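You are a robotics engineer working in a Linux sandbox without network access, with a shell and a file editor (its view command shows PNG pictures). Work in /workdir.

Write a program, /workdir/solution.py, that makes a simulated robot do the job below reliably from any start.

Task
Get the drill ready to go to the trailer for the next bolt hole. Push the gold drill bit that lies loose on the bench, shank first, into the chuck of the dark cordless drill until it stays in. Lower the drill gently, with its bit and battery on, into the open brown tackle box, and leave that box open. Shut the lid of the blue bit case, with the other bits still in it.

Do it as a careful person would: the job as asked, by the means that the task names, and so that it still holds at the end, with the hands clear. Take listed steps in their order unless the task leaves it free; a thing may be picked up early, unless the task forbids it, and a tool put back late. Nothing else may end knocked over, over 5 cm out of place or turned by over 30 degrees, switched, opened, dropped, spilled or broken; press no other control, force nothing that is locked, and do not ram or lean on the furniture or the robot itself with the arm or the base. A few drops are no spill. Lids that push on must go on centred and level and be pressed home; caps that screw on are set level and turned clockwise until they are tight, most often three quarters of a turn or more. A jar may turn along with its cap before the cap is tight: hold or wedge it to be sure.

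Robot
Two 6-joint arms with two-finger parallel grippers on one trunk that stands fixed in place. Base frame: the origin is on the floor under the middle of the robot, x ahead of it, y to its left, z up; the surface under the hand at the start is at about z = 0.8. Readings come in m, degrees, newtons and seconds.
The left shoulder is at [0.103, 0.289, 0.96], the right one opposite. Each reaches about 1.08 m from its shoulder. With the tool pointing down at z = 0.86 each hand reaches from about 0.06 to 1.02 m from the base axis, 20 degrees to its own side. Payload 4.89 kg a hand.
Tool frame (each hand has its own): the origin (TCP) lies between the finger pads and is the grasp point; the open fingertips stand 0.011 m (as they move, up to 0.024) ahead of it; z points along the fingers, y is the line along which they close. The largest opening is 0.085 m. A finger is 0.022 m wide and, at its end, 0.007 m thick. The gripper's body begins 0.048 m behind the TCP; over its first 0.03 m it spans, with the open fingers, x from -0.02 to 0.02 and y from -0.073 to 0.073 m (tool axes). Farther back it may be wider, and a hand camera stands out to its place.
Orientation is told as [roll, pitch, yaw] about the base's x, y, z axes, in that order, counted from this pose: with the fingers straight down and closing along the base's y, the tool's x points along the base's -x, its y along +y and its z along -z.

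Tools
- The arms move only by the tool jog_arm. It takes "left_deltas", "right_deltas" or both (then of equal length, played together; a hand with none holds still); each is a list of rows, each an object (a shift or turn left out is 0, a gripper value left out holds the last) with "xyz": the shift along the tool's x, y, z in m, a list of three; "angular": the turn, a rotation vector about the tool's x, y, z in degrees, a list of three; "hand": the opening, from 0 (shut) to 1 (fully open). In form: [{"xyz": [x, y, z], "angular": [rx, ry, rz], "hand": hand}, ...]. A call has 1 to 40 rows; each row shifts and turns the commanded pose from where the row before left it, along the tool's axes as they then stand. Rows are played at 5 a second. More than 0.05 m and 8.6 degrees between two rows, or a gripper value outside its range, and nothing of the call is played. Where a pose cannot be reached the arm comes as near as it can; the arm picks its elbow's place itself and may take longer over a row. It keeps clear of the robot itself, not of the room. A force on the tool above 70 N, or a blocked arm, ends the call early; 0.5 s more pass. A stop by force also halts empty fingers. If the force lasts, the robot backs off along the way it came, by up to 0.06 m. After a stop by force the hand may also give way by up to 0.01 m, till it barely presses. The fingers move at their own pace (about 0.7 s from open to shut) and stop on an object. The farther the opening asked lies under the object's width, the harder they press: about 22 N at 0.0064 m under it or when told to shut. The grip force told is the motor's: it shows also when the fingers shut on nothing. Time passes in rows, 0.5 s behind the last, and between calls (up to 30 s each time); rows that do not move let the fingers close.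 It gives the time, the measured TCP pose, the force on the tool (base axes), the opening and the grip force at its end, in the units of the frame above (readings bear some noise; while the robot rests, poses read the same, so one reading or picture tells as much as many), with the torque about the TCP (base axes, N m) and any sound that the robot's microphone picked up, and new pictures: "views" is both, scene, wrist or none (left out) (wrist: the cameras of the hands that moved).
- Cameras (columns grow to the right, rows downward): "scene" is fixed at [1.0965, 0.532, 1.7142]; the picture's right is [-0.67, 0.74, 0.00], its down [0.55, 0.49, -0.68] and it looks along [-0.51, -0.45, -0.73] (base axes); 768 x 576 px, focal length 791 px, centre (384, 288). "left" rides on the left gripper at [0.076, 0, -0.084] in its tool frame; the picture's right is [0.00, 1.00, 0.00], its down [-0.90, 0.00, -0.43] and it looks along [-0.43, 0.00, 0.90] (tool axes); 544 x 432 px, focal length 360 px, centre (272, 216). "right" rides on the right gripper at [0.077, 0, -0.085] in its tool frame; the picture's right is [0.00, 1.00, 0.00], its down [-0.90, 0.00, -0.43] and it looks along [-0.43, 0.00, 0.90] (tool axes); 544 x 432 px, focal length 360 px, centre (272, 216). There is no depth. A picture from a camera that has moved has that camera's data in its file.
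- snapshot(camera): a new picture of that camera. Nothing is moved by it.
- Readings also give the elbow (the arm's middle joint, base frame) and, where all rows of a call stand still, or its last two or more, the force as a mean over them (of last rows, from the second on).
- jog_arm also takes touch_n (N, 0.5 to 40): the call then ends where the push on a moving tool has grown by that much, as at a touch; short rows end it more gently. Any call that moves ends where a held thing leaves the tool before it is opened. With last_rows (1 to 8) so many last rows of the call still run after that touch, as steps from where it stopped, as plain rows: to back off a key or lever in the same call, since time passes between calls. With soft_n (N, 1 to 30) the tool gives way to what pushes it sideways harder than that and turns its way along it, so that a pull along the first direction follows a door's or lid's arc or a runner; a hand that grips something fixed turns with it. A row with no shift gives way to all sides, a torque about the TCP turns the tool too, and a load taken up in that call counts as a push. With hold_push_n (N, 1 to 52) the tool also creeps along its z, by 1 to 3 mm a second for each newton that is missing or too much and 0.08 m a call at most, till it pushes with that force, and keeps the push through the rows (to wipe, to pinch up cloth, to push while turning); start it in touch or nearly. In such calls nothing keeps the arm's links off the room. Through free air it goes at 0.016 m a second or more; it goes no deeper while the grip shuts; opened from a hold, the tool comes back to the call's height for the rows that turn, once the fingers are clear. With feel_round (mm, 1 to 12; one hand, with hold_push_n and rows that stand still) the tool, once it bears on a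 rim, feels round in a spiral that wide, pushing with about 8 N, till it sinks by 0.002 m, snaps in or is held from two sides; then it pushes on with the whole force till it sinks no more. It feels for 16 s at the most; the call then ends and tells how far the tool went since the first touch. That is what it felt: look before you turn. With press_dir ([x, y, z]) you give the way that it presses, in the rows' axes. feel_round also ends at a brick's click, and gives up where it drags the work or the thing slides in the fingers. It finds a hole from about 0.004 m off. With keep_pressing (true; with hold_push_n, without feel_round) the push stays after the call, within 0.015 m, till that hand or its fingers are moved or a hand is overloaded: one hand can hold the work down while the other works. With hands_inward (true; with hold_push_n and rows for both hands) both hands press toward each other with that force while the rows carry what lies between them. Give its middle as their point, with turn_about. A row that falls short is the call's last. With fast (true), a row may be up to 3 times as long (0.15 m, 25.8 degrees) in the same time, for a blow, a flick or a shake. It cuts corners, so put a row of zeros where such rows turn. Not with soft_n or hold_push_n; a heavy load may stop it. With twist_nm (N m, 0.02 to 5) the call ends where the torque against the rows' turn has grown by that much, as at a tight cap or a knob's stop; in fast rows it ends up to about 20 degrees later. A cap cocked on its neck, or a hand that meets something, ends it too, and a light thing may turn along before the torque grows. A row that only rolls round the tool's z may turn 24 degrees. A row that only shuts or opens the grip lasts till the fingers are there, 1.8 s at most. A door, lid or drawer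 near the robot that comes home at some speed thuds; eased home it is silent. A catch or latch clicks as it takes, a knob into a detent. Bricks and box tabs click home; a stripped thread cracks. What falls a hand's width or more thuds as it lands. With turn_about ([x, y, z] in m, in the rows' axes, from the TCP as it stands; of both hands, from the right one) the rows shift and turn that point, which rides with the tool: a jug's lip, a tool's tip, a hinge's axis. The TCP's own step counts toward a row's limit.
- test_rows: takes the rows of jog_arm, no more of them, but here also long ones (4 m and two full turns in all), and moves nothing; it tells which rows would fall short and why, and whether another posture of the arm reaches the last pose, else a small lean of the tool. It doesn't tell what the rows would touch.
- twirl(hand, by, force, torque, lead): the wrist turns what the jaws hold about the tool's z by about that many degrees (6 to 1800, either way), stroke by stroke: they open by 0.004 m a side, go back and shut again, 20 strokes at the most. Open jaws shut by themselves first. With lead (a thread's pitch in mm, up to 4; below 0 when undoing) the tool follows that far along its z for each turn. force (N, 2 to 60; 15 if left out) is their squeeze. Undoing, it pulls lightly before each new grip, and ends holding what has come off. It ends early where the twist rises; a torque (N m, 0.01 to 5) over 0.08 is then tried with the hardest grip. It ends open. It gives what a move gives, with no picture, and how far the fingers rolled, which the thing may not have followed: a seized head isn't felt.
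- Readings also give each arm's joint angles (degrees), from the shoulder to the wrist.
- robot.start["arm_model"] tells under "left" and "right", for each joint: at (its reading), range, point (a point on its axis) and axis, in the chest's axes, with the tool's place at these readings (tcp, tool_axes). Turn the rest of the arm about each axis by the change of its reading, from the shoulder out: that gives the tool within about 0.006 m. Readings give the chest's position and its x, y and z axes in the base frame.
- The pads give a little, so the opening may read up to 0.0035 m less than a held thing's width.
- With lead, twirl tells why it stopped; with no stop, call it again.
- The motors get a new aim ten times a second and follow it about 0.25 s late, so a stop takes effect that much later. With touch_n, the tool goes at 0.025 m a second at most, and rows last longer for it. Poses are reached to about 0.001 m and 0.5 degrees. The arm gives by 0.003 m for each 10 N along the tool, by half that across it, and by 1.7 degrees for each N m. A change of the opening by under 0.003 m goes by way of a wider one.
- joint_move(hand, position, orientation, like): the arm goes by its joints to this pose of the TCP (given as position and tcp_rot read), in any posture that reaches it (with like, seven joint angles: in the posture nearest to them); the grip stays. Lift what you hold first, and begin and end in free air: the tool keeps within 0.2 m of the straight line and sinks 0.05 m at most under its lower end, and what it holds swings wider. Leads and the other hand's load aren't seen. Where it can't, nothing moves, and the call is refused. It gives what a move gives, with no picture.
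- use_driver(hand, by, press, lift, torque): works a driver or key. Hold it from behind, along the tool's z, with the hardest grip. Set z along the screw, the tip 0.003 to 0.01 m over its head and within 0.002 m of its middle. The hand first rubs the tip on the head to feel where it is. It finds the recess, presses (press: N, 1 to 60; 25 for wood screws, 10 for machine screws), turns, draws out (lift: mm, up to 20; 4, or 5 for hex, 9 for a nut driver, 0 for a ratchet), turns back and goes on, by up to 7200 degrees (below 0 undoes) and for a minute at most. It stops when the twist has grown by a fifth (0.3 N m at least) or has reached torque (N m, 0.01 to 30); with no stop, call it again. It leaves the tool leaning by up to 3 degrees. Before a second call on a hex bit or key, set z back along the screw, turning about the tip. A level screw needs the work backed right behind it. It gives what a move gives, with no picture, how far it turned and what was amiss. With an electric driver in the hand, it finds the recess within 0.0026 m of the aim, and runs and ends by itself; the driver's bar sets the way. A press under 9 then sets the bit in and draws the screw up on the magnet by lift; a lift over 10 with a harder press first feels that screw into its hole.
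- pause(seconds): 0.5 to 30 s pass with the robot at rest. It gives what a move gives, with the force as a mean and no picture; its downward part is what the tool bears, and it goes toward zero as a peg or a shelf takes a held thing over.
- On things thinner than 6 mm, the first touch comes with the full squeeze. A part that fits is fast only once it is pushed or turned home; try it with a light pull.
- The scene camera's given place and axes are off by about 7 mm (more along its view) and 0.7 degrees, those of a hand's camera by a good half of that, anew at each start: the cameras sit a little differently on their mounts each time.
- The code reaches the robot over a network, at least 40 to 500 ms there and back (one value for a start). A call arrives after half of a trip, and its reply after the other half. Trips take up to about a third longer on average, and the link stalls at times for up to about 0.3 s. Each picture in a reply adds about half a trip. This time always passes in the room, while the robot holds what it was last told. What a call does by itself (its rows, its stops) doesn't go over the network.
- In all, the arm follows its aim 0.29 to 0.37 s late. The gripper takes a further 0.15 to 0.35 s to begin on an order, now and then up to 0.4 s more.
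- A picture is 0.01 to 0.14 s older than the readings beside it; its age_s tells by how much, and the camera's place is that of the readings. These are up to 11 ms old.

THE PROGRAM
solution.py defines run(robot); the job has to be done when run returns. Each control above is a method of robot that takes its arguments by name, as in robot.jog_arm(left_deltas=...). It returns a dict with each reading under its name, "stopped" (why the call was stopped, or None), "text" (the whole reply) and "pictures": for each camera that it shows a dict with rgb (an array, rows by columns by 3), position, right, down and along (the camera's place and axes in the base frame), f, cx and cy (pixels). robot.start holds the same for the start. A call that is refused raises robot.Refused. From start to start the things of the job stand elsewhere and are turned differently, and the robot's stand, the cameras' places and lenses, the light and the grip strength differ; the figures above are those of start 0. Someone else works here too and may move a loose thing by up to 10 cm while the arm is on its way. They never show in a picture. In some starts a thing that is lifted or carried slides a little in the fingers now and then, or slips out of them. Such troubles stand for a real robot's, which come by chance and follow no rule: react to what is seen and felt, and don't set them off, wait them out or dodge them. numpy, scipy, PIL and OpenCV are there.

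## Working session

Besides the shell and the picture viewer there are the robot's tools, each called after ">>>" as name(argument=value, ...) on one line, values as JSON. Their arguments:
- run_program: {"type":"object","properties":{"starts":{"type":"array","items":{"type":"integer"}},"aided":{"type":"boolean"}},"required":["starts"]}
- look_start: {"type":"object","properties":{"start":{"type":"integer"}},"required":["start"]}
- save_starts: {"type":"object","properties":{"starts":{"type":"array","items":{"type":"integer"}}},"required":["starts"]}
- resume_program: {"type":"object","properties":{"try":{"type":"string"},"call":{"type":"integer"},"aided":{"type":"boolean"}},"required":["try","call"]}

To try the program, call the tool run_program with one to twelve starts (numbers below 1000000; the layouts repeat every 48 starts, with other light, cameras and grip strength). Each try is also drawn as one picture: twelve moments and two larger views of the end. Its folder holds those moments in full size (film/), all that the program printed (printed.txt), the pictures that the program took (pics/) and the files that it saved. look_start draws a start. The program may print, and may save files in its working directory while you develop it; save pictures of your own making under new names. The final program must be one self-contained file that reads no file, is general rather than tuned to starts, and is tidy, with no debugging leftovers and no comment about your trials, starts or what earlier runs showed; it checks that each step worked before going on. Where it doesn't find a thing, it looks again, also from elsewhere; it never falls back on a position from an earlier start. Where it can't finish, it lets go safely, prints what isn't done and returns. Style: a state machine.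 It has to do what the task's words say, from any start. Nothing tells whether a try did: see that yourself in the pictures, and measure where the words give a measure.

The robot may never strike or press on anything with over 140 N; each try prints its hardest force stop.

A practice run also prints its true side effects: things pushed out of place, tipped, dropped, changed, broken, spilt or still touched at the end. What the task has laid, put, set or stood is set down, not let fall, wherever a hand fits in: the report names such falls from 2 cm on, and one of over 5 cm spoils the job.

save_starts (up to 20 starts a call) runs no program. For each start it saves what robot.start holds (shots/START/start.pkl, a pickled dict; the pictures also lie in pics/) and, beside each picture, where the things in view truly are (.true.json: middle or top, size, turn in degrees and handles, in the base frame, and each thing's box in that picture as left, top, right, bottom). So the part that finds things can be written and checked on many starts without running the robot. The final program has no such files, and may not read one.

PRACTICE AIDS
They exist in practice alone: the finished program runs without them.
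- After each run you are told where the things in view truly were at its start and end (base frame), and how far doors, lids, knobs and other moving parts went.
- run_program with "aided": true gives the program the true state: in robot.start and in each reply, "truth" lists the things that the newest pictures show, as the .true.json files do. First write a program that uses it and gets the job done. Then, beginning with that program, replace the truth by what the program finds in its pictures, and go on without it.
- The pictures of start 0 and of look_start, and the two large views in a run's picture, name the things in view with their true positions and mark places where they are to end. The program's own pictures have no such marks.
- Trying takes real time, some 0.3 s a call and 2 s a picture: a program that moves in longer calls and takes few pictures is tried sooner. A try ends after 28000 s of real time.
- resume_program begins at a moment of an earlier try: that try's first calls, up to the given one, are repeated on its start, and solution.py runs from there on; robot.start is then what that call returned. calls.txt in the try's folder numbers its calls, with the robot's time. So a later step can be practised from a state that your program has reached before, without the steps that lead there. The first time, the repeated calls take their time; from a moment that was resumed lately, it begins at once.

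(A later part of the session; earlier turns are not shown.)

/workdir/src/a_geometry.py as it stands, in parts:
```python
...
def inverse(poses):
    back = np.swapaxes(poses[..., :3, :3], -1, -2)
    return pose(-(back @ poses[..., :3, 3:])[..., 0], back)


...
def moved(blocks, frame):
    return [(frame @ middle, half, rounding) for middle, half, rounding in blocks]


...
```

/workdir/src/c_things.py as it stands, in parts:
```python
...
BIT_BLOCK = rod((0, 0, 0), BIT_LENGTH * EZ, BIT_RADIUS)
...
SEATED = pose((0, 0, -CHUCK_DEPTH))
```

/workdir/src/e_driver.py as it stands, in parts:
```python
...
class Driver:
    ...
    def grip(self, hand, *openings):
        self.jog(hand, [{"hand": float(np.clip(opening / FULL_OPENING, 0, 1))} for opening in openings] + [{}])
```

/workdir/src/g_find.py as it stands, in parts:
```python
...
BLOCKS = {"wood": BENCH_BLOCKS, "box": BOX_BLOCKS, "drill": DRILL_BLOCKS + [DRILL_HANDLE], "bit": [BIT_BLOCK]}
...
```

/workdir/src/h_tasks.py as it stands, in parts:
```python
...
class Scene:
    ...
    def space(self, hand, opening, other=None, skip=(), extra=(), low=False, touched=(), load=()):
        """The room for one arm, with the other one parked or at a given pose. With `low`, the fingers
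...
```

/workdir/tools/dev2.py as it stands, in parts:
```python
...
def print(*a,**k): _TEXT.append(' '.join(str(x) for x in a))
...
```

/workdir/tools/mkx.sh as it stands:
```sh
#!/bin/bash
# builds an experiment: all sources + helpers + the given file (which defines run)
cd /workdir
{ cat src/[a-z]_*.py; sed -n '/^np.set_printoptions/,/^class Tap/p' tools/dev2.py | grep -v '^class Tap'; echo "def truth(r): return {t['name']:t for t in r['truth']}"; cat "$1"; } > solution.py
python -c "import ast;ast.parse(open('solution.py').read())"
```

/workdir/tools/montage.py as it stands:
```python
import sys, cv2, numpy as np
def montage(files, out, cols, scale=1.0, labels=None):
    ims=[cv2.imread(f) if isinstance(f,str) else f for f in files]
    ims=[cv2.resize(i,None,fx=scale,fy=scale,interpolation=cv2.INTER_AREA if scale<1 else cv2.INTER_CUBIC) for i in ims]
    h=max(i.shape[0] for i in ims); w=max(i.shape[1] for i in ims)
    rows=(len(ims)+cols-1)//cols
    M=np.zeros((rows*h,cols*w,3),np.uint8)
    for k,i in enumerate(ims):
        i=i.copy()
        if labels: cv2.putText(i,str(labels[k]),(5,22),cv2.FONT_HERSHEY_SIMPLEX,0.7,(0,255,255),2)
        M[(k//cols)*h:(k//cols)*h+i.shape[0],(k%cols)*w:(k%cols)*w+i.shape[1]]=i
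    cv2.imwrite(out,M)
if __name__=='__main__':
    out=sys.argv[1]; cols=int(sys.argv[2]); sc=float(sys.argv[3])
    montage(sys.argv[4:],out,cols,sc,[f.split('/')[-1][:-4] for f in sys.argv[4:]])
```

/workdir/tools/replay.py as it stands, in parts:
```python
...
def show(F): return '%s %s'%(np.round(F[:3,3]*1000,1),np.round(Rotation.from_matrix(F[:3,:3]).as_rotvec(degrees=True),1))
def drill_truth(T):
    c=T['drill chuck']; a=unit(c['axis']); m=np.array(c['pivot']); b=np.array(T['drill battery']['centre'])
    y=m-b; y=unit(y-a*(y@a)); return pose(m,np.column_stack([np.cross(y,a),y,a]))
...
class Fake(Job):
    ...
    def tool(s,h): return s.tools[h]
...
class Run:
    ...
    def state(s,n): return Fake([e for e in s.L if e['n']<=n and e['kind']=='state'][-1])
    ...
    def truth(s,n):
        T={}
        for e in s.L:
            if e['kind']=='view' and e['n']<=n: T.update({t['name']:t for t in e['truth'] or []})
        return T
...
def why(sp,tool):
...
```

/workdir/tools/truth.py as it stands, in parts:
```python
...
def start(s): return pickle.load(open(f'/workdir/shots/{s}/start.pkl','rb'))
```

```bash
cd /workdir && cat src/f_views.py src/g_find.py
```

```text
# ======================================================================================
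# Pictures: their geometry, and what each pixel's colour says about the surface it shows.
# ======================================================================================

SURFACES = ("floor", "bench", "box", "case", "drill", "wood")
# For each surface: log of green, of red over green and of blue over green, then their spreads.
TINTS = np.array([(5.18, 0.032, -0.063, 0.22, 0.018, 0.022),
                  (4.76, 0.076, -0.124, 0.21, 0.026, 0.036),
                  (4.41, 0.128, -0.118, 0.23, 0.020, 0.031),
                  (4.57, -0.170, 0.010, 0.26, 0.070, 0.060),
                  (4.40, 0.001, -0.006, 0.30, 0.023, 0.038),
                  (4.81, 0.157, -0.336, 0.33, 0.013, 0.034)], np.float32)
BLACK_LEVEL = np.array([-11.9, -15.6, -2.0], np.float32)


def tints(rgb, blur):
    logs = np.log(np.maximum(cv2.GaussianBlur(rgb.astype(np.float32), (0, 0), blur) - BLACK_LEVEL, 12))
    return np.stack([logs[..., 1], logs[..., 0] - logs[..., 1], logs[..., 2] - logs[..., 1]], axis=-1)


def likelihoods(tint):
    """How well a tint suits each surface, along a new first axis."""
    return np.stack([(1 + (tint - row[:3]) ** 2 @ (0.25 / row[3:] ** 2)) ** -3.5 / row[3:].prod() for row in TINTS])


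def colour_cast(views):
    """The shift of tint under which the views of one camera suit the surfaces best."""
    seen = np.vstack([view.tint[::12, ::12][view.hidden[::12, ::12] == 0] for view in views])
    best = np.zeros(3, np.float32)
    for step in (0.018, 0.004):
        casts = [best + step * np.float32([0, a, b]) for a, b in itertools.product(range(-4, 5), repeat=2)]
        best = max(casts, key=lambda cast: np.log(likelihoods(seen - cast).sum(axis=0) + 20).sum())
    return best


def grey(rgb, blur):
    return cv2.GaussianBlur(rgb.astype(np.float32).mean(axis=2), (0, 0), blur) + 10


def sample(image, pixels):
    return map_coordinates(image, [pixels[..., 1], pixels[..., 0]], order=1, mode="nearest")


def peak_of(values, steps):
    """For each row of values, the step at the middle of its highest peak."""
    weights = np.maximum(values - 0.6 * values.max(axis=1, keepdims=True), 0) + 1e-9
    weights *= np.abs(steps - steps[values.argmax(axis=1), None]) < 3
    return weights @ steps / weights.sum(axis=1)


def corners(solid):
    frame, half, _ = solid
    return apply(frame, list(itertools.product(*[(-h, h) for h in half])))


def finger_hulls(tool, opening):
    half, tip = opening / 2, fingertip(opening)
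    rim = ((half - 0.002, tip), (half + 0.012, tip), (half - 0.002, -0.07), (half + 0.04, -0.05))
    return [apply(tool, [(x, side * y, z) for x in (-0.013, 0.0125) for y, z in rim]) for side in (-1, 1)]


def arm_hulls(hand, tool, opening):
    return finger_hulls(tool, opening) + [corners(solid) for solid in arm_blocks(hand, tool)[:-1]]


class Camera:
    """How a hand's camera sits on its tool, and its colour cast."""

    def __init__(self):
        self.mount, self.cast = CAMERA_MOUNT, np.zeros(3, np.float32)


class View:
    """A hand camera's picture. `hidden` marks where the robot itself is in the way."""

    def __init__(self, camera, picture, opening, in_the_way):
        self.camera, self.rgb = camera, np.asarray(picture["rgb"], np.uint8)
        axes = np.column_stack([picture[key] for key in ("right", "down", "along")])
        self.tool = pose(picture["position"], Rotation.from_matrix(axes).as_matrix()) @ inverse(CAMERA_MOUNT)
        self.focal, self.middle = picture["f"], np.array([picture["cx"], picture["cy"]]) - 0.5
        self.size = np.array(self.rgb.shape[1::-1])
        self.tint = tints(self.rgb, 1.0)
        self.robot_hulls = finger_hulls(self.tool, opening) + in_the_way

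    @property
    def frame(self):
        return self.tool @ self.camera.mount

    def hidden(self):
        return self.mask(self.robot_hulls)

    def shares(self):
        """For each surface, how likely each pixel is to show it."""
        likely = likelihoods(self.tint - self.camera.cast)
        likely[0] += 1
        tint = tints(self.rgb, 0.6) - self.camera.cast
        golden = np.clip((0.25 * tint[..., 0] - tint[..., 2] - 1.28) / 0.3, 0, 1)
        return dict(zip(SURFACES, likely / likely.sum(axis=0)), bit=golden)

    def project(self, points):
        """The pixels of points; those behind the camera land far outside the picture."""
        seen = apply(inverse(self.frame), points)
        return self.middle + self.focal * seen[..., :2] / np.maximum(seen[..., 2:], 1e-5)

    def shows(self, pixels, border=2):
        return np.all((pixels >= border) & (pixels <= self.size - 1 - border), axis=-1)

    def rays(self, pixels):
        flat = (np.asarray(pixels, float) - self.middle) / self.focal
        return unit(np.concatenate([flat, np.ones_like(flat[..., :1])], axis=-1) @ self.frame[:3, :3].T)

    def on_level(self, pixels, z):
        """Where the rays of pixels meet the level plane at a height."""
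        rays, origin = self.rays(pixels), self.frame[:3, 3]
        return origin + rays * (z - origin[2]) / np.minimum(rays[..., 2:], -1e-3)

    def mask(self, hulls, shrink=1):
        """The pixels that hulls cover, in the picture shrunk by a factor."""
        mask, back = np.zeros(self.size[::-1] // shrink, np.uint8), inverse(self.frame)
        for hull in hulls:
            seen = apply(back, hull)
            ahead, behind = seen[seen[:, 2] > 0.02], seen[seen[:, 2] <= 0.02]
            if len(ahead):
                share = (ahead[:, None, 2:] - 0.02) / (ahead[:, None, 2:] - behind[:, 2:])
                seen = np.vstack([ahead, (ahead[:, None] + share * (behind - ahead[:, None])).reshape(-1, 3)])
                pixels = (self.middle + 0.5 + self.focal * seen[:, :2] / seen[:, 2:]) / shrink - 0.5
                cv2.fillConvexPoly(mask, cv2.convexHull(np.round(pixels * 8).astype(np.int32)), 1, shift=3)
        return mask

    def from_above(self, images, corner, cell, size):
        """Images of this view laid onto the level plane through a corner, and the warp that does so."""
        plan = np.column_stack([(cell, 0, 0, 0), (0, cell, 0, 0), (*corner, 1)])
        lens = np.column_stack([self.focal * EX, self.focal * EY, (*self.middle, 1), np.zeros(3)])
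        warp = lens @ inverse(self.frame) @ plan
        return [cv2.warpPerspective(image, warp, size, flags=cv2.WARP_INVERSE_MAP + cv2.INTER_LINEAR)
                for image in images], warp

    def descent(self):
        """For each pixel, the sine of the angle at which its ray goes down."""
        return -self.rays(np.indices(self.size).T)[..., 2].astype(np.float32)


# ======================================================================================
# Calibration of the hand cameras.
# ======================================================================================

MOUNT_ERROR = np.array([0.003, 0.003, 0.005, 0.35, 0.35, 0.35])
STRIP_X, STRIP_Y, STRIP_Z, STRIP_ASIDE = 0.011, (0.0435, 0.04855), (-0.0262, 0.0075), -0.0007


class Calibration:
    """Finds how the cameras truly sit: from the bright strips on the open fingers, and from the
    pattern of the bench top as seen from several sides."""

    def __init__(self, cameras):
        self.cameras, self.values = list(cameras), np.zeros(12)
        self.strips, self.patterns, self.matches = [], [], []

    def add_fingers(self, view):
        """Takes in a view with fully open fingers."""
        (inner, outer), (near, far) = STRIP_Y, STRIP_Z
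        edges = ([(inner, z, -1, 0) for z in np.linspace(near + 0.003, far - 0.002, 10)]
                 + [(outer, z, 1, 0) for z in np.linspace(near + 0.003, far - 0.009, 8)]
                 + [(y, near, 0, -1) for y in np.linspace(inner + 0.0015, outer - 0.0015, 5)])
        points = apply(view.tool, [(STRIP_X, side * y + STRIP_ASIDE, z) for side in (-1, 1) for y, z, _, _ in edges])
        outward = np.array([(0, side * y, z) for side in (-1, 1) for _, _, y, z in edges]) @ view.tool[:3, :3].T
        along = np.cross(outward, view.tool[:3, 0])
        image = grey(view.rgb, 0.8)
        shifts = np.array(list(itertools.product(np.arange(-0.015, 0.0151, 0.001), repeat=3)))[:, None]
        inside, outside = (sample(image, view.project(points + k * outward + shifts)) for k in (-0.0012, 0.0012))
        contrast = np.minimum(inside / outside, 2.5).mean(axis=1)
        if contrast.max() > 1.4:
            spots = points + shifts[contrast.argmax()]
            pixels = view.project(spots)
            normals = unit(view.project(spots + 1e-4 * along) - pixels)[:, ::-1] * (1, -1)
            normals *= np.sign(np.sum(normals * (view.project(spots + 1e-4 * outward) - pixels), axis=1))[:, None]
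            steps = np.arange(-6.5, 6.6, 0.25)
            profiles = sample(image, pixels[:, None] + steps[:, None] * normals[:, None])
            pixels += peak_of(profiles[:, :-4] - profiles[:, 4:], steps[2:-2])[:, None] * normals
            self.strips.append((view, points, along, pixels))

    def add_bench(self, view, bare):
        """Takes in a view, with a mask of where it shows the bare bench top."""
        (flat, valid), warp = view.from_above([np.log(grey(view.rgb, 0.6)), bare & (view.descent > 0.62)],
                                              (0.15, -0.55, BENCH_Z), 0.0015, (700, 740))
        pattern = cv2.GaussianBlur(flat, (0, 0), 1.3) - cv2.GaussianBlur(flat, (0, 0), 4)
        valid = cv2.erode(valid, np.ones((27, 27), np.uint8), borderValue=0)
        for earlier, other, also, other_warp in self.patterns[:10]:
            cells = self.same_spots(pattern, other, valid & also)
            if len(cells):
                self.matches.append((view, cv2.perspectiveTransform(cells[:, :1], warp)[:, 0],
                                     earlier, cv2.perspectiveTransform(cells[:, 1:], other_warp)[:, 0]))
        self.patterns.append((view, pattern, valid, warp))

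    @staticmethod
    def same_spots(one, other, valid):
        """Pairs of cells that show the same spot in two patterns."""
        spots = cv2.goodFeaturesToTrack(one, 40, 0.02, 14, mask=valid, blockSize=15) if valid.any() else None
        pairs = []
        for x, y in [] if spots is None else spots[:, 0].astype(int):
            likeness = cv2.matchTemplate(cv2.getRectSubPix(other, (45, 45), (int(x), int(y))),
                                         one[y - 12:y + 13, x - 12:x + 13], cv2.TM_CCOEFF_NORMED)
            _, best, _, (u, v) = cv2.minMaxLoc(likeness)
            if best > 0.75 and 0 < u < 20 and 0 < v < 20:
                near = likeness[v - 1:v + 2, u - 1:u + 2].astype(float)
                slope = np.array([near[1, 2] - near[1, 0], near[2, 1] - near[0, 1]]) / 2
                cross = (near[2, 2] + near[0, 0] - near[0, 2] - near[2, 0]) / 4
                bend = -np.array([[near[1, 2] + near[1, 0] - 2 * best, cross],
                                  [cross, near[2, 1] + near[0, 1] - 2 * best]])
                if np.linalg.eigvalsh(bend)[0] > 0.015:
                    pairs.append([(x, y), (x + u - 10, y + v - 10) + np.linalg.solve(bend, slope)])
        return np.array(pairs, float)

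    def misfits(self, values):
        for camera, own in zip(self.cameras, values.reshape(2, 6) * MOUNT_ERROR):
            camera.mount = CAMERA_MOUNT @ nudge(own)
        misfits = [0.7 * values]
        for view, points, along, pixels in self.strips:
            expected = view.project(points)
            way, off = unit(view.project(points + 1e-4 * along) - expected), pixels - expected
            misfits.append((off[:, 0] * way[:, 1] - off[:, 1] * way[:, 0]) / 0.4)
        for one, pixels, other, others in self.matches:
            apart = one.on_level(pixels, BENCH_Z) - other.on_level(others, BENCH_Z)
            misfits.append(apart[:, :2].ravel() / (0.0003 * np.sqrt(4 + len(apart))))
        return np.concatenate(misfits)

    def solve(self):
        self.values = least_squares(self.misfits, self.values, loss="soft_l1", max_nfev=25).x
        self.misfits(self.values)


# ======================================================================================
# Finding things: a coarse search by colour among voxels, then a fit of outlines to edges.
# ======================================================================================

WORK_CORNER, WORK_SIZE = np.array([0.10, -0.60]), np.array([1.15, 1.25])
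WORKING_END = ((0.25, -0.45), (0.40, 0.45))
PLACE_STEPS = np.array([0.001, 0.001, 0.3, 0.5])


@dataclass(frozen=True)
class Thing:
    """A thing on the bench. `place` is (x, y, yaw), and for the case also its lid's angle;
    `rest` tells which way the drill lies; `support` is the share of its outline that was seen."""

    kind: str
    place: tuple
    rest: int = 0
    support: float = 0.0

    @property
    def frame(self):
        return placed(self.place[:3]) @ RESTS.get(self.kind, [np.eye(4)])[self.rest]

    @property
    def hulls(self):
        own = case_hulls(self.place[3]) if self.kind == "case" else HULLS[self.kind]
        frame = self.frame
        return [apply(frame, hull) for hull in own]

    @property
    def blocks(self):
        return moved(case_blocks(self.place[3]) if self.kind == "case" else BLOCKS[self.kind], self.frame)


RESTS = {"drill": DRILL_RESTS, "bit": [BIT_REST]}
HULLS = {"wood": BOARD_HULLS, "box": BOX_HULLS, "drill": DRILL_HULLS, "bit": [BIT_HULL]}
BLOCKS = {"wood": BENCH_BLOCKS, "box": BOX_BLOCKS, "drill": DRILL_BLOCKS + [DRILL_HANDLE], "bit": [BIT_BLOCK]}
FORMS = {"wood": [Thing("wood", (0, 0, 0))], "box": [Thing("box", (0, 0, 0))],
         "case": [Thing("case", (0, 0, 0, angle)) for angle in (112, 60, 0)],
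         "drill": [Thing("drill", (0, 0, 0), rest) for rest in range(len(DRILL_RESTS))]}


def depth_in(hulls, points):
    """About how far points lie inside the union of hulls; below zero outside."""
    planes = [ConvexHull(hull).equations for hull in hulls]
    return np.max([-(points @ p[:, :3].T + p[:, 3]).max(axis=-1) for p in planes], axis=0)


def evidence(view, kind):
    """For each pixel, how much its colour speaks for and against a thing. Other things, which
    may stand in front of it, count for little."""
    shares, shown = view.shares, 1 - view.hidden
    bare = shares["floor"] + shares["bench"]
    return shares[kind] * shown, (bare + 0.3 * (1 - bare - shares[kind])) * shown


def candidates(kind, views, wood, cell=0.01):
    """The places, best first, where a thing's shape is best filled with its colour in all views;
    once the bench is known, only those on its working end."""
    size = tuple(np.round(WORK_SIZE / cell).astype(int).tolist())
    top = max(hull[:, 2].max() for hull in FORMS[kind][0].hulls)
    levels = BENCH_Z + 0.01 + (top - BENCH_Z) * np.array([0, 0.1, 0.22, 0.36, 0.55, 0.8])
    volume = np.zeros((len(levels), 2) + size[::-1], np.float32)
    for view in views:
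        images = [cv2.GaussianBlur(image * (view.descent > 0.1), (0, 0), 2) for image in evidence(view, kind)]
        for layer, z in zip(volume, levels):
            if view.frame[2, 3] > z + 0.03:
                layer += view.from_above(images, (*WORK_CORNER, z), cell, size)[0]
    volume = (volume[:, 0] + 0.03) / (volume[:, 0] + 2 * volume[:, 1] + 0.3)
    if wood is not None:
        cells = np.pad(WORK_CORNER + cell * np.indices(size).T, ((0, 0), (0, 0), (0, 1)))
        volume *= np.all(np.abs(apply(inverse(wood.frame), cells)[..., :2] - WORKING_END[0]) < WORKING_END[1], axis=-1)
    found = []
    for form in FORMS[kind]:
        reach = int(min(0.5, max(np.linalg.norm(hull[:, :2], axis=1).max() for hull in form.hulls)) / cell) + 5
        x, y = np.meshgrid(*[cell * np.arange(-reach, reach + 1)] * 2)
        depth = np.array([depth_in(form.hulls, np.dstack([x, y, np.full_like(x, z)])) for z in levels])
        within = np.hypot(x, y) < cell * reach
        inside, around = within & (depth > -0.005), within & (depth < -0.012) & (depth > -0.04)
        kernels = (inside / inside.sum() - around / around.sum()).astype(np.float32)
        for yaw in np.arange(-180, 180, 7.5) if wood else np.arange(-90, 90, 3.0):
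            spin = cv2.getRotationMatrix2D((reach, reach), -yaw, 1)
            scores = sum(cv2.filter2D(layer, -1, cv2.warpAffine(kernel, spin, x.shape), borderType=cv2.BORDER_CONSTANT)
                         for layer, kernel in zip(volume, kernels) if kernel.any())
            _, score, _, at = cv2.minMaxLoc(scores)
            found.append((score, replace(form, place=(*WORK_CORNER + cell * np.array(at), yaw, *form.place[3:]))))
    distinct = []
    for _, thing in sorted(found, key=lambda pair: -pair[0]):
        if not any(thing.rest == other.rest and thing.place[3:] == other.place[3:]
                   and np.all(np.less(gap(thing.frame, other.frame), (0.08, 25))) for other in distinct):
            distinct.append(thing)
    return distinct


def outline(view, hulls, others, spacing=5):
    """Even points on the visible outline of hulls: for each, the two corners that it lies between
    (numbered through all hulls), its share of the way, and its outward normal in the picture."""
    points = np.vstack(hulls)
    pixels, ahead = view.project(points), apply(inverse(view.frame), points)[:, 2] > 0.03
    ends, shares, first = [np.zeros((0, 2), int)], [np.zeros(0)], 0
    for hull in hulls:
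        own = first + np.nonzero(ahead[first:first + len(hull)])[0]
        ring = own[cv2.convexHull(pixels[own].astype(np.float32), returnPoints=False)[:, 0]] if len(own) > 2 else []
        for a, b in zip(ring, np.roll(ring, -1)):
            count = min(200, int(np.linalg.norm(pixels[a] - pixels[b]) / spacing + 0.6))
            ends.append(np.tile((a, b), (count, 1)))
            shares.append((np.arange(count) + 0.5) / max(count, 1))
        first += len(hull)
    ends, shares = np.vstack(ends), np.concatenate(shares)[:, None]
    spots = points[ends[:, 0]] * (1 - shares) + points[ends[:, 1]] * shares
    at = view.project(spots)
    normals = unit(pixels[ends[:, 1]] - pixels[ends[:, 0]])[:, ::-1] * (1, -1)
    keep = view.shows(at, 5) & (sample(view.mask(hulls), at + 2.5 * normals) == 0)
    keep &= sample(cv2.dilate(view.hidden, np.ones((7, 7), np.uint8)), at) == 0
    keep[keep] = ~blocked(view.frame[:3, 3], spots[keep], others)
    return ends[keep], shares[keep], at[keep], normals[keep]


def blocked(eye, points, hulls):
    """Whether a hull stands between the eye and each point."""
    out = np.zeros(len(points), bool)
    for hull in hulls:
        planes = ConvexHull(hull).equations
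        height, rate = planes[:, :3] @ eye + planes[:, 3], (points - eye) @ planes[:, :3].T + 1e-12
        enters = np.where(rate < 0, -height / rate, 0).max(axis=1, initial=0)
        out |= enters < np.where(rate > 0, -height / rate, 0.98).min(axis=1, initial=0.98)
    return out


def edges(view, share, pixels, normals, reach):
    """Along each normal, how far off a sharp edge with more of a surface inside than outside lies,
    and how plain it is, from 0 to 1."""
    steps = np.arange(-reach - 3, reach + 3.1, 0.5)
    spots = pixels[:, None] + steps[:, None] * normals[:, None]
    tint = np.stack([sample(view.tint[..., k], spots) for k in range(3)], axis=-1) * (1, 3, 3)
    sharp = np.linalg.norm(tint[:, 7:-5] - tint[:, 5:-7], axis=-1)
    own = sample(share, spots)
    drop = (own[:, :-12] + own[:, 2:-10] - own[:, 10:-2] - own[:, 12:]) / 2
    strength = sharp * np.maximum(drop + 0.1 * own[:, :-12], 0)
    nearness = 1 - 0.5 * (steps[6:-6] / reach) ** 2
    return peak_of(strength * nearness, steps[6:-6]), np.minimum(strength.max(axis=1) / 0.03, 1)


def fit_outline(hulls_of, values, views, share_of, others=(), reaches=(14, 8, 4, 3), firmness=0.02):
    """Moves hulls, which `hulls_of` gives for values of about a millimetre's effect each, until
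    their outline lies on the edges in the views. Gives the values and the share that lies on edges."""
    values, first = np.array(values, float), np.array(values, float)
    for reach in reaches:
        marks = []
        for view in views:
            ends, shares, pixels, normals = outline(view, hulls_of(values), others)
            off, plain = edges(view, share_of(view), pixels, normals, reach)
            marks.append((view, ends, shares, pixels + off[:, None] * normals, normals, plain))

        def offsets(trial):
            points = np.vstack(hulls_of(trial))
            return np.concatenate([np.sum((view.project(points[ends[:, 0]] * (1 - shares) + points[ends[:, 1]] * shares)
                                           - found) * normals, axis=1) for view, ends, shares, found, normals, _ in marks])

        off, plain = offsets(values), np.concatenate([mark[-1] for mark in marks])
        if len(off) < 12:
            return values, 0.0
        slopes = np.column_stack([offsets(values + step) - off for step in np.eye(len(values))])
        change = np.zeros(len(values))
        for scale in np.linspace(reach, 0.25 * reach, 6):
            weighed = slopes.T * plain / (1 + ((off + slopes @ change) / scale) ** 2) ** 2
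            change = -np.linalg.solve(weighed @ slopes + firmness * np.eye(len(values)),
                                      weighed @ off + firmness * (values - first))
        values = values + change
    return values, float(np.mean(plain * (np.abs(off + slopes @ change) < 2)))


def refined(thing, views, others, **options):
    steps = PLACE_STEPS[:len(thing.place)]
    values, support = fit_outline(lambda v: replace(thing, place=tuple(v * steps)).hulls, thing.place / steps,
                                  views, lambda view: view.shares[thing.kind], others, **options)
    return replace(thing, place=tuple(values * steps), support=support)


def find(kind, views, wood=None, others=(), hints=()):
    """The place of a thing whose outline best holds its colour and lies on edges in the views."""
    balances = [cv2.resize(np.subtract(*evidence(view, kind)), None, fx=0.25, fy=0.25, interpolation=cv2.INTER_AREA)
                for view in views]

    def filling(thing):
        hulls = thing.hulls
        return sum(balance[view.mask(hulls, 4) > 0].sum() for view, balance in zip(views, balances))

    def best_filled(thing):
        best = (filling(thing), thing)
        for step in ((0.04, 0.04, 12), (0.02, 0.02, 6), (0.01, 0.01, 3)):
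            moves = np.vstack([np.diag(step), -np.diag(step)])
            moves[:, :2] = moves[:, :2] @ placed(thing.place[:3])[:2, :2].T
            for _ in range(12):
                near = [replace(thing, place=(*(best[1].place[:3] + move), *thing.place[3:])) for move in moves]
                better = max([best] + [(filling(other), other) for other in near], key=lambda pair: pair[0])
                if better is best:
                    break
                best = better
        return best[1]

    rough = candidates(kind, views, wood)[:4]
    if kind in ("box", "wood"):
        rough = [best_filled(thing) for thing in rough]
    if kind == "box":
        x, y, yaw = max(rough, key=filling).place
        rough += [best_filled(Thing(kind, (x, y, yaw + quarter))) for quarter in (90, 180, 270)]
    options = [refined(thing, views, others) for thing in sorted(rough, key=filling)[-4:]] + list(hints)
    return max(options, key=lambda thing: thing.support * max(filling(thing), 1))


def bare_bench(view, wood, hulls):
    """The pixels that show the bench top itself."""
    covered = cv2.dilate(view.mask(hulls + wood.hulls) | view.hidden, np.ones((7, 7), np.uint8))
    return view.mask([apply(wood.frame, BENCH_TOP)]) & (1 - covered)


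def find_bit(views, wood, others, cell=0.002):
    """The place on the bench that looks most like a golden bar, and how much it stands out."""
    size = tuple(np.round(WORK_SIZE / cell).astype(int).tolist())
    total, weight = np.zeros((2,) + size[::-1], np.float32)
    for view in views:
        bare = (bare_bench(view, wood, others) * view.descent ** 3).astype(np.float32)
        (golden, valid), _ = view.from_above([view.shares["bit"], bare], (*WORK_CORNER, BENCH_Z + BIT_RADIUS), cell, size)
        around = cv2.GaussianBlur(golden * valid, (0, 0), 6) / (cv2.GaussianBlur(valid, (0, 0), 6) + 1e-6)
        valid /= (view.frame[2, 3] - BENCH_Z) ** 2
        total += (golden - around) * valid
        weight += valid
    golden = total / (weight + 0.05)
    x, y = np.meshgrid(*[cell * np.arange(-46, 47)] * 2)
    found = []
    for yaw in range(0, 180, 4):
        along, across = np.abs(apply(turn(EZ, -yaw), np.dstack([x, y, 0 * x]))).transpose(2, 0, 1)[:2]
        bar = np.clip((BIT_RADIUS - across) / cell + 0.5, 0, 1)
        inside, beyond = bar * (along < BIT_LENGTH / 2), bar * (along > BIT_LENGTH / 2 + 0.004) * (along < 0.09)
        beside = (along < BIT_LENGTH / 2) * (across > 0.007) * (across < 0.013)
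        kernel = inside / inside.sum() - 0.6 * beside / beside.sum() - 0.4 * beyond / beyond.sum()
        _, score, _, at = cv2.minMaxLoc(cv2.filter2D(golden, -1, kernel.astype(np.float32)))
        found.append((score, (*WORK_CORNER + cell * np.array(at), yaw)))
    score, place = max(found)
    return Thing("bit", place), score


def fluting(view, bit, start, end):
    """How much the brightness changes along a stretch of the bit: much on its flutes, little on its shank."""
    axis = apply(bit, np.linspace(start, end, 40)[:, None] * EZ)
    across = unit(np.cross(bit[:3, 2], axis[0] - view.frame[:3, 3]))
    pixels = view.project(axis + np.linspace(-0.6, 0.6, 5)[:, None, None] * BIT_RADIUS * across)
    seen = np.log(sample(grey(view.rgb, 0.5), pixels))
    return np.abs(seen[:, 4:] - seen[:, :-4]).mean()


def shank_first(bit, views, others):
    """The bit, turned end for end if its flutes are seen where its shank should be."""
    lead = 0.0
    for sign, stretch in ((1, (0.078, 0.110)), (-1, (0.006, 0.038))):
        spots = apply(bit.frame, np.outer(np.linspace(*stretch, 5), EZ))
        seen = [fluting(view, bit.frame, *stretch) for view in views if in_sight(view, spots, others).all()]
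        lead += sign * (np.mean(seen) if seen else 0.1)
    return bit if lead >= 0 else replace(bit, place=tuple(np.add(bit.place, (0, 0, 180))))


def in_sight(view, points, others):
    pixels = view.project(points)
    return view.shows(pixels) & (sample(view.hidden, pixels) == 0) & ~blocked(view.frame[:3, 3], points, others)


def goldenness(bit, views, others):
    """How golden the views are along a bit at a pose; NaN if it is in none of them."""
    spots = apply(bit, np.outer(np.linspace(0.03, BIT_LENGTH - 0.005, 30), EZ))
    seen = np.concatenate([sample(view.shares["bit"], view.project(spots[in_sight(view, spots, others)])) for view in views])
    return seen.mean() if len(seen) > 5 else np.nan


def hole_in(view, chuck):
    """Where in the plane of the chuck's mouth a view shows its black hole, and how plainly."""
    steps = np.arange(-24, 25) * 0.0005
    middles = np.array(list(itertools.product(steps, steps, [0.001])))
    image = np.log(grey(view.rgb, 0.6))
    disc, ring = (sample(image, view.project(apply(chuck, middles[:, None] + spindle((0, inner), (0, outer)))))
                  for inner, outer in ((0.0015, 0.0035), (0.0063, 0.008)))
    ring = np.minimum(ring, np.median(ring, axis=1, keepdims=True))
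    contrast = ring.mean(axis=1) - ring.std(axis=1) / 2 - disc.mean(axis=1)
    return apply(chuck, middles[contrast.argmax()]), contrast.max()


def centred_on_hole(chuck, views):
    """The chuck's pose, shifted to where the lines of sight to its hole meet; None if no view shows it."""
    axis = chuck[:3, 2]
    weight, pull = 0.05 * np.eye(3) + 0.5 * np.outer(axis, axis), np.zeros(3)
    for view in views:
        hole, contrast = hole_in(view, chuck)
        ray = unit(hole - view.frame[:3, 3])
        if contrast > 0.25 and ray @ axis < -0.35:
            across = np.eye(3) - np.outer(ray, ray)
            weight, pull = weight + across, pull + across @ (hole - chuck[:3, 3])
    return pose(np.linalg.solve(weight, pull)) @ chuck if pull.any() else None
```

```bash
cd /workdir && cat > tmp/q3.py <<'E'
exec(open('/workdir/tools/replay.py').read())
R=Run('024_start33')
j=R.state(271); L=j.leave; print(j.take.hand, 'empty track'); 
for k in range(0,len(L.empty),2): print(k,show(L.empty[k]))
j2=R.state(291); t=j2.tool('right'); print('stop at',show(t)); 
T=R.truth(330); F=drill_truth(T); print('true drill',show(F),'believed',show(L.drill.frame))
print('tool in true drill frame',show(inverse(F)@t),'grip',show(L.grip.tool))
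sp=j2.scene.space('right',0.062,skip=['drill'],extra=moved(BLOCKS['drill'],F)+moved([BIT_BLOCK],F@SEATED),low=True)
print(len(sp.blocks),why(sp,t))
E
python tmp/q3.py; cat > tmp/x3.py <<'E'
def run(robot):
    print(robot.start['right_ft_force'],robot.start['right_torque'],robot.start['right_gripper_width'])
    r=robot.pause(seconds=0.8); print(r['right_mean force'],r['right_torque'])
    for c in ('scene','right'): s=robot.snapshot(camera=c)
    T=truth(s)
E
tools/mkx.sh tmp/x3.py
```

```text
right empty track
0 [ 769.4 -234.2  867.8] [  76.2 -159.6  -30.9]
2 [ 770.4 -242.2  886.9] [-75.7 159.2  34.6]
4 [ 766.3 -238.8  907.8] [  75.7 -158.6  -37.1]
6 [ 762.9 -243.1  927. ] [  73.  -159.5  -37. ]
8 [ 759.6 -247.4  946.3] [  73.  -159.5  -37. ]
10 [ 756.2 -251.8  965.5] [  73.  -159.5  -37. ]
12 [ 752.9 -256.1  984.7] [  73.  -159.5  -37. ]
14 [ 749.6 -260.5 1004. ] [  73.  -159.5  -37. ]
16 [ 746.2 -264.8 1023.2] [  73.  -159.5  -37. ]
18 [ 742.9 -269.1 1042.4] [  73.  -159.5  -37. ]
20 [ 739.5 -273.5 1061.7] [  73.  -159.5  -37. ]
stop at [ 768.7 -238.2  866.5] [  75.6 -158.7  -33.3]
true drill [ 797. -178.  980.] [ 18.   -6.1 -34.4] believed [ 800.8 -168.9  976. ] [ 18.2  -6.2 -37.3]
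tool in true drill frame [ 10.1 -98.5 -86.5] [ 105.1 -120.    -9.4] grip [   0.  -105.   -98.5] [ 119.6 -119.6   15.2]
36 [(-0.0013, 'hand', 10, 19), (-0.0013, 'hand', 33, 20)]
```

>>> resume_program(try="024_start33", call=291, aided=true)

```text
start 33: the program ran to its end; ended at 716 s after 3 calls; force stops 0; side effects: none; picture: runs/029_start33/film.png
truly, at the start (base frame, m): drill chuck middle [0.627, -0.05, 0.828], turned to -2.0 degrees (shut 0.0, open 360.0); black cordless drill middle [0.65, 0.042, 0.832], turned -154.0 degrees; tackle box top [0.761, -0.233, 0.804], turned 178.0 degrees; blue bit case lid middle [0.739, 0.282, 0.888], turned to 112.0 degrees (shut 0.0, open 112.0); tackle box lid middle [0.619, -0.228, 1.136], turned to 98.0 degrees (shut 0.0, open 98.0); large drill bit middle [0.505, -0.081, 0.805], turned -135.0 degrees; drill clutch ring middle [0.611, -0.017, 0.828], turned to 0.0 degrees (shut 0.0, open 120.0); drill speed switch middle [0.563, -0.001, 0.826], slid to 0.0 (shut 0.0, open 0.01); drill direction switch middle [0.627, 0.026, 0.835], slid to 0.005 (shut -0.005, open 0.005); brown tackle box middle [0.757, -0.233, 0.895], turned 178.0 degrees; drill trigger middle [0.653, 0.016, 0.831], slid to -0.0 (shut 0.0, open 0.008); drill battery middle [0.776, 0.054, 0.838], turned -154.0 degrees
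truly, at the end (base frame, m): drill chuck middle [0.811, -0.172, 0.952], turned to 34.9 degrees (shut 0.0, open 360.0); black cordless drill middle [0.789, -0.198, 0.864], turned -40.0 degrees; blue bit case lid middle [0.739, 0.282, 0.888], turned to 112.0 degrees (shut 0.0, open 112.0); brown tackle box middle [0.757, -0.233, 0.895], turned 178.0 degrees; drill trigger middle [0.789, -0.198, 0.89], slid to -0.0 (shut 0.0, open 0.008); drill clutch ring middle [0.818, -0.163, 0.917], turned to 0.0 degrees (shut 0.0, open 120.0); large drill bit middle [0.774, -0.272, 0.85], turned 52.0 degrees; drill battery middle [0.708, -0.295, 0.868], turned -40.0 degrees; drill direction switch middle [0.808, -0.183, 0.877], slid to 0.005 (shut -0.005, open 0.005); drill speed switch middle [0.847, -0.128, 0.895], slid to 0.0001 (shut 0.0, open 0.01); tackle box lid middle [0.619, -0.228, 1.136], turned to 98.0 degrees (shut 0.0, open 98.0); blue bit case latch middle [0.846, 0.121, 0.818], slid to 0.0 (shut 0.0, open 0.022)
truly, parts that move: drill chuck turns from 0 (shut) to 360 (open) degrees: -2 at the start, -2.1 to 34.9 on the way, 34.9 at the end; blue bit case lid turns from 0 (shut) to 112 (open) degrees: 112 at the start, 112 to 112 on the way, 112 at the end; tackle box lid turns from 0 (shut) to 98 (open) degrees: 98 at the start, 98 to 98 on the way, 98 at the end; drill clutch ring turns from 0 (shut) to 120 (open) degrees: 0 at the start, 0 to 0 on the way, 0 at the end; drill speed switch slides from 0 (shut) to 10 (open) mm: 0 at the start, 0 to 0.1 on the way, 0.1 at the end; drill direction switch slides from -5 (shut) to 5 (open) mm: 5 at the start, 5 to 5 on the way, 5 at the end; drill trigger slides from 0 (shut) to 8 (open) mm: -0 at the start, -0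 to -0 on the way, -0 at the end; blue bit case latch slides from 0 (shut) to 22 (open) mm: 0 at the start, 0 to 0 on the way, 0 at the end
[0.8, -0.4, 0.9] [-0.03, 0.0, -0.02] 0.0624
[-0.1, -0.03, 0.11] [-0.02, 0.02, -0.02]
```

```bash
cd /workdir && ls runs/024_start33 runs/024_start33/film runs/029_start33/pics | head -40; python - <<'E'
import cv2,numpy as np
a=cv2.imread('runs/024_start33/film.png')[600:]; b=cv2.imread('runs/029_start33/film.png')[600:]
cv2.imwrite('tmp/two.png',np.vstack([a,b]))
E
grep -A12 "^\[189\]" runs/024_start33/log.txt | cut -c1-200
```

```text
runs/024_start33:
calls.txt
film
film.png
log.pkl
log.txt
pics
printed.txt
solution.py

runs/024_start33/film:
00_0s.png
01_43s.png
02_111s.png
03_134s.png
04_188s.png
05_270s.png
06_368s.png
07_500s.png
08_644s.png
09_746s.png
10_875s.png
11_1011s.png

runs/029_start33/pics:
338_scene.json
338_scene.png
339_right.json
339_right.png
[189] t=471 insert_bit
      # hole [ 1.48 -0.87  0.09] c 0.83 cos -0.86
      # hole [ 1.48 -0.87  0.09] c 0.83 cos -0.86
      # hole [1.48 0.13 0.1 ] c 1.04 cos -0.72
   [205] stop: stopped in row 23 (left hand): the force on the tool changed by as much as was asked; the commanded pose now l
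      box [-0.12 -0.23] 0.3 | case [-3.36  0.2 ] lid 112.3/112.0 | drill0 [-0.   2.6 -0.9] [ 0.5 -0.1 -0. ] | bit [-0.2   0.5  -1.75] | sup 0.59 0.67 0.94 0.79 0.83 cpu 3
[206] t=516 press_bit
   [210] heard: snap
      box [-0.12 -0.23] 0.3 | case [-3.36  0.2 ] lid 112.3/112.0 | drill0 [-1.4  2.9 -1. ] [0.2 0.4 0.6] | sup 0.59 0.67 0.94 0.79 cpu 0
[218] t=542 survey
      box [-0.71  0.1 ] 0.4 | case [-3.36  0.2 ] lid 112.3/112.0 | drill0 [-1.4  2.9 -1. ] [0.2 0.4 0.6] | sup 0.59 0.66 0.94 0.79 cpu 6
[245] t=598 decide
      box [-0.71  0.1 ] 0.4 | case [-3.36  0.2 ] lid 112.3/112.0 | drill0 [-1.4  2.9 -1. ] [0.2 0.4 0.6] | sup 0.59 0.66 0.94 0.79 cpu 3
```

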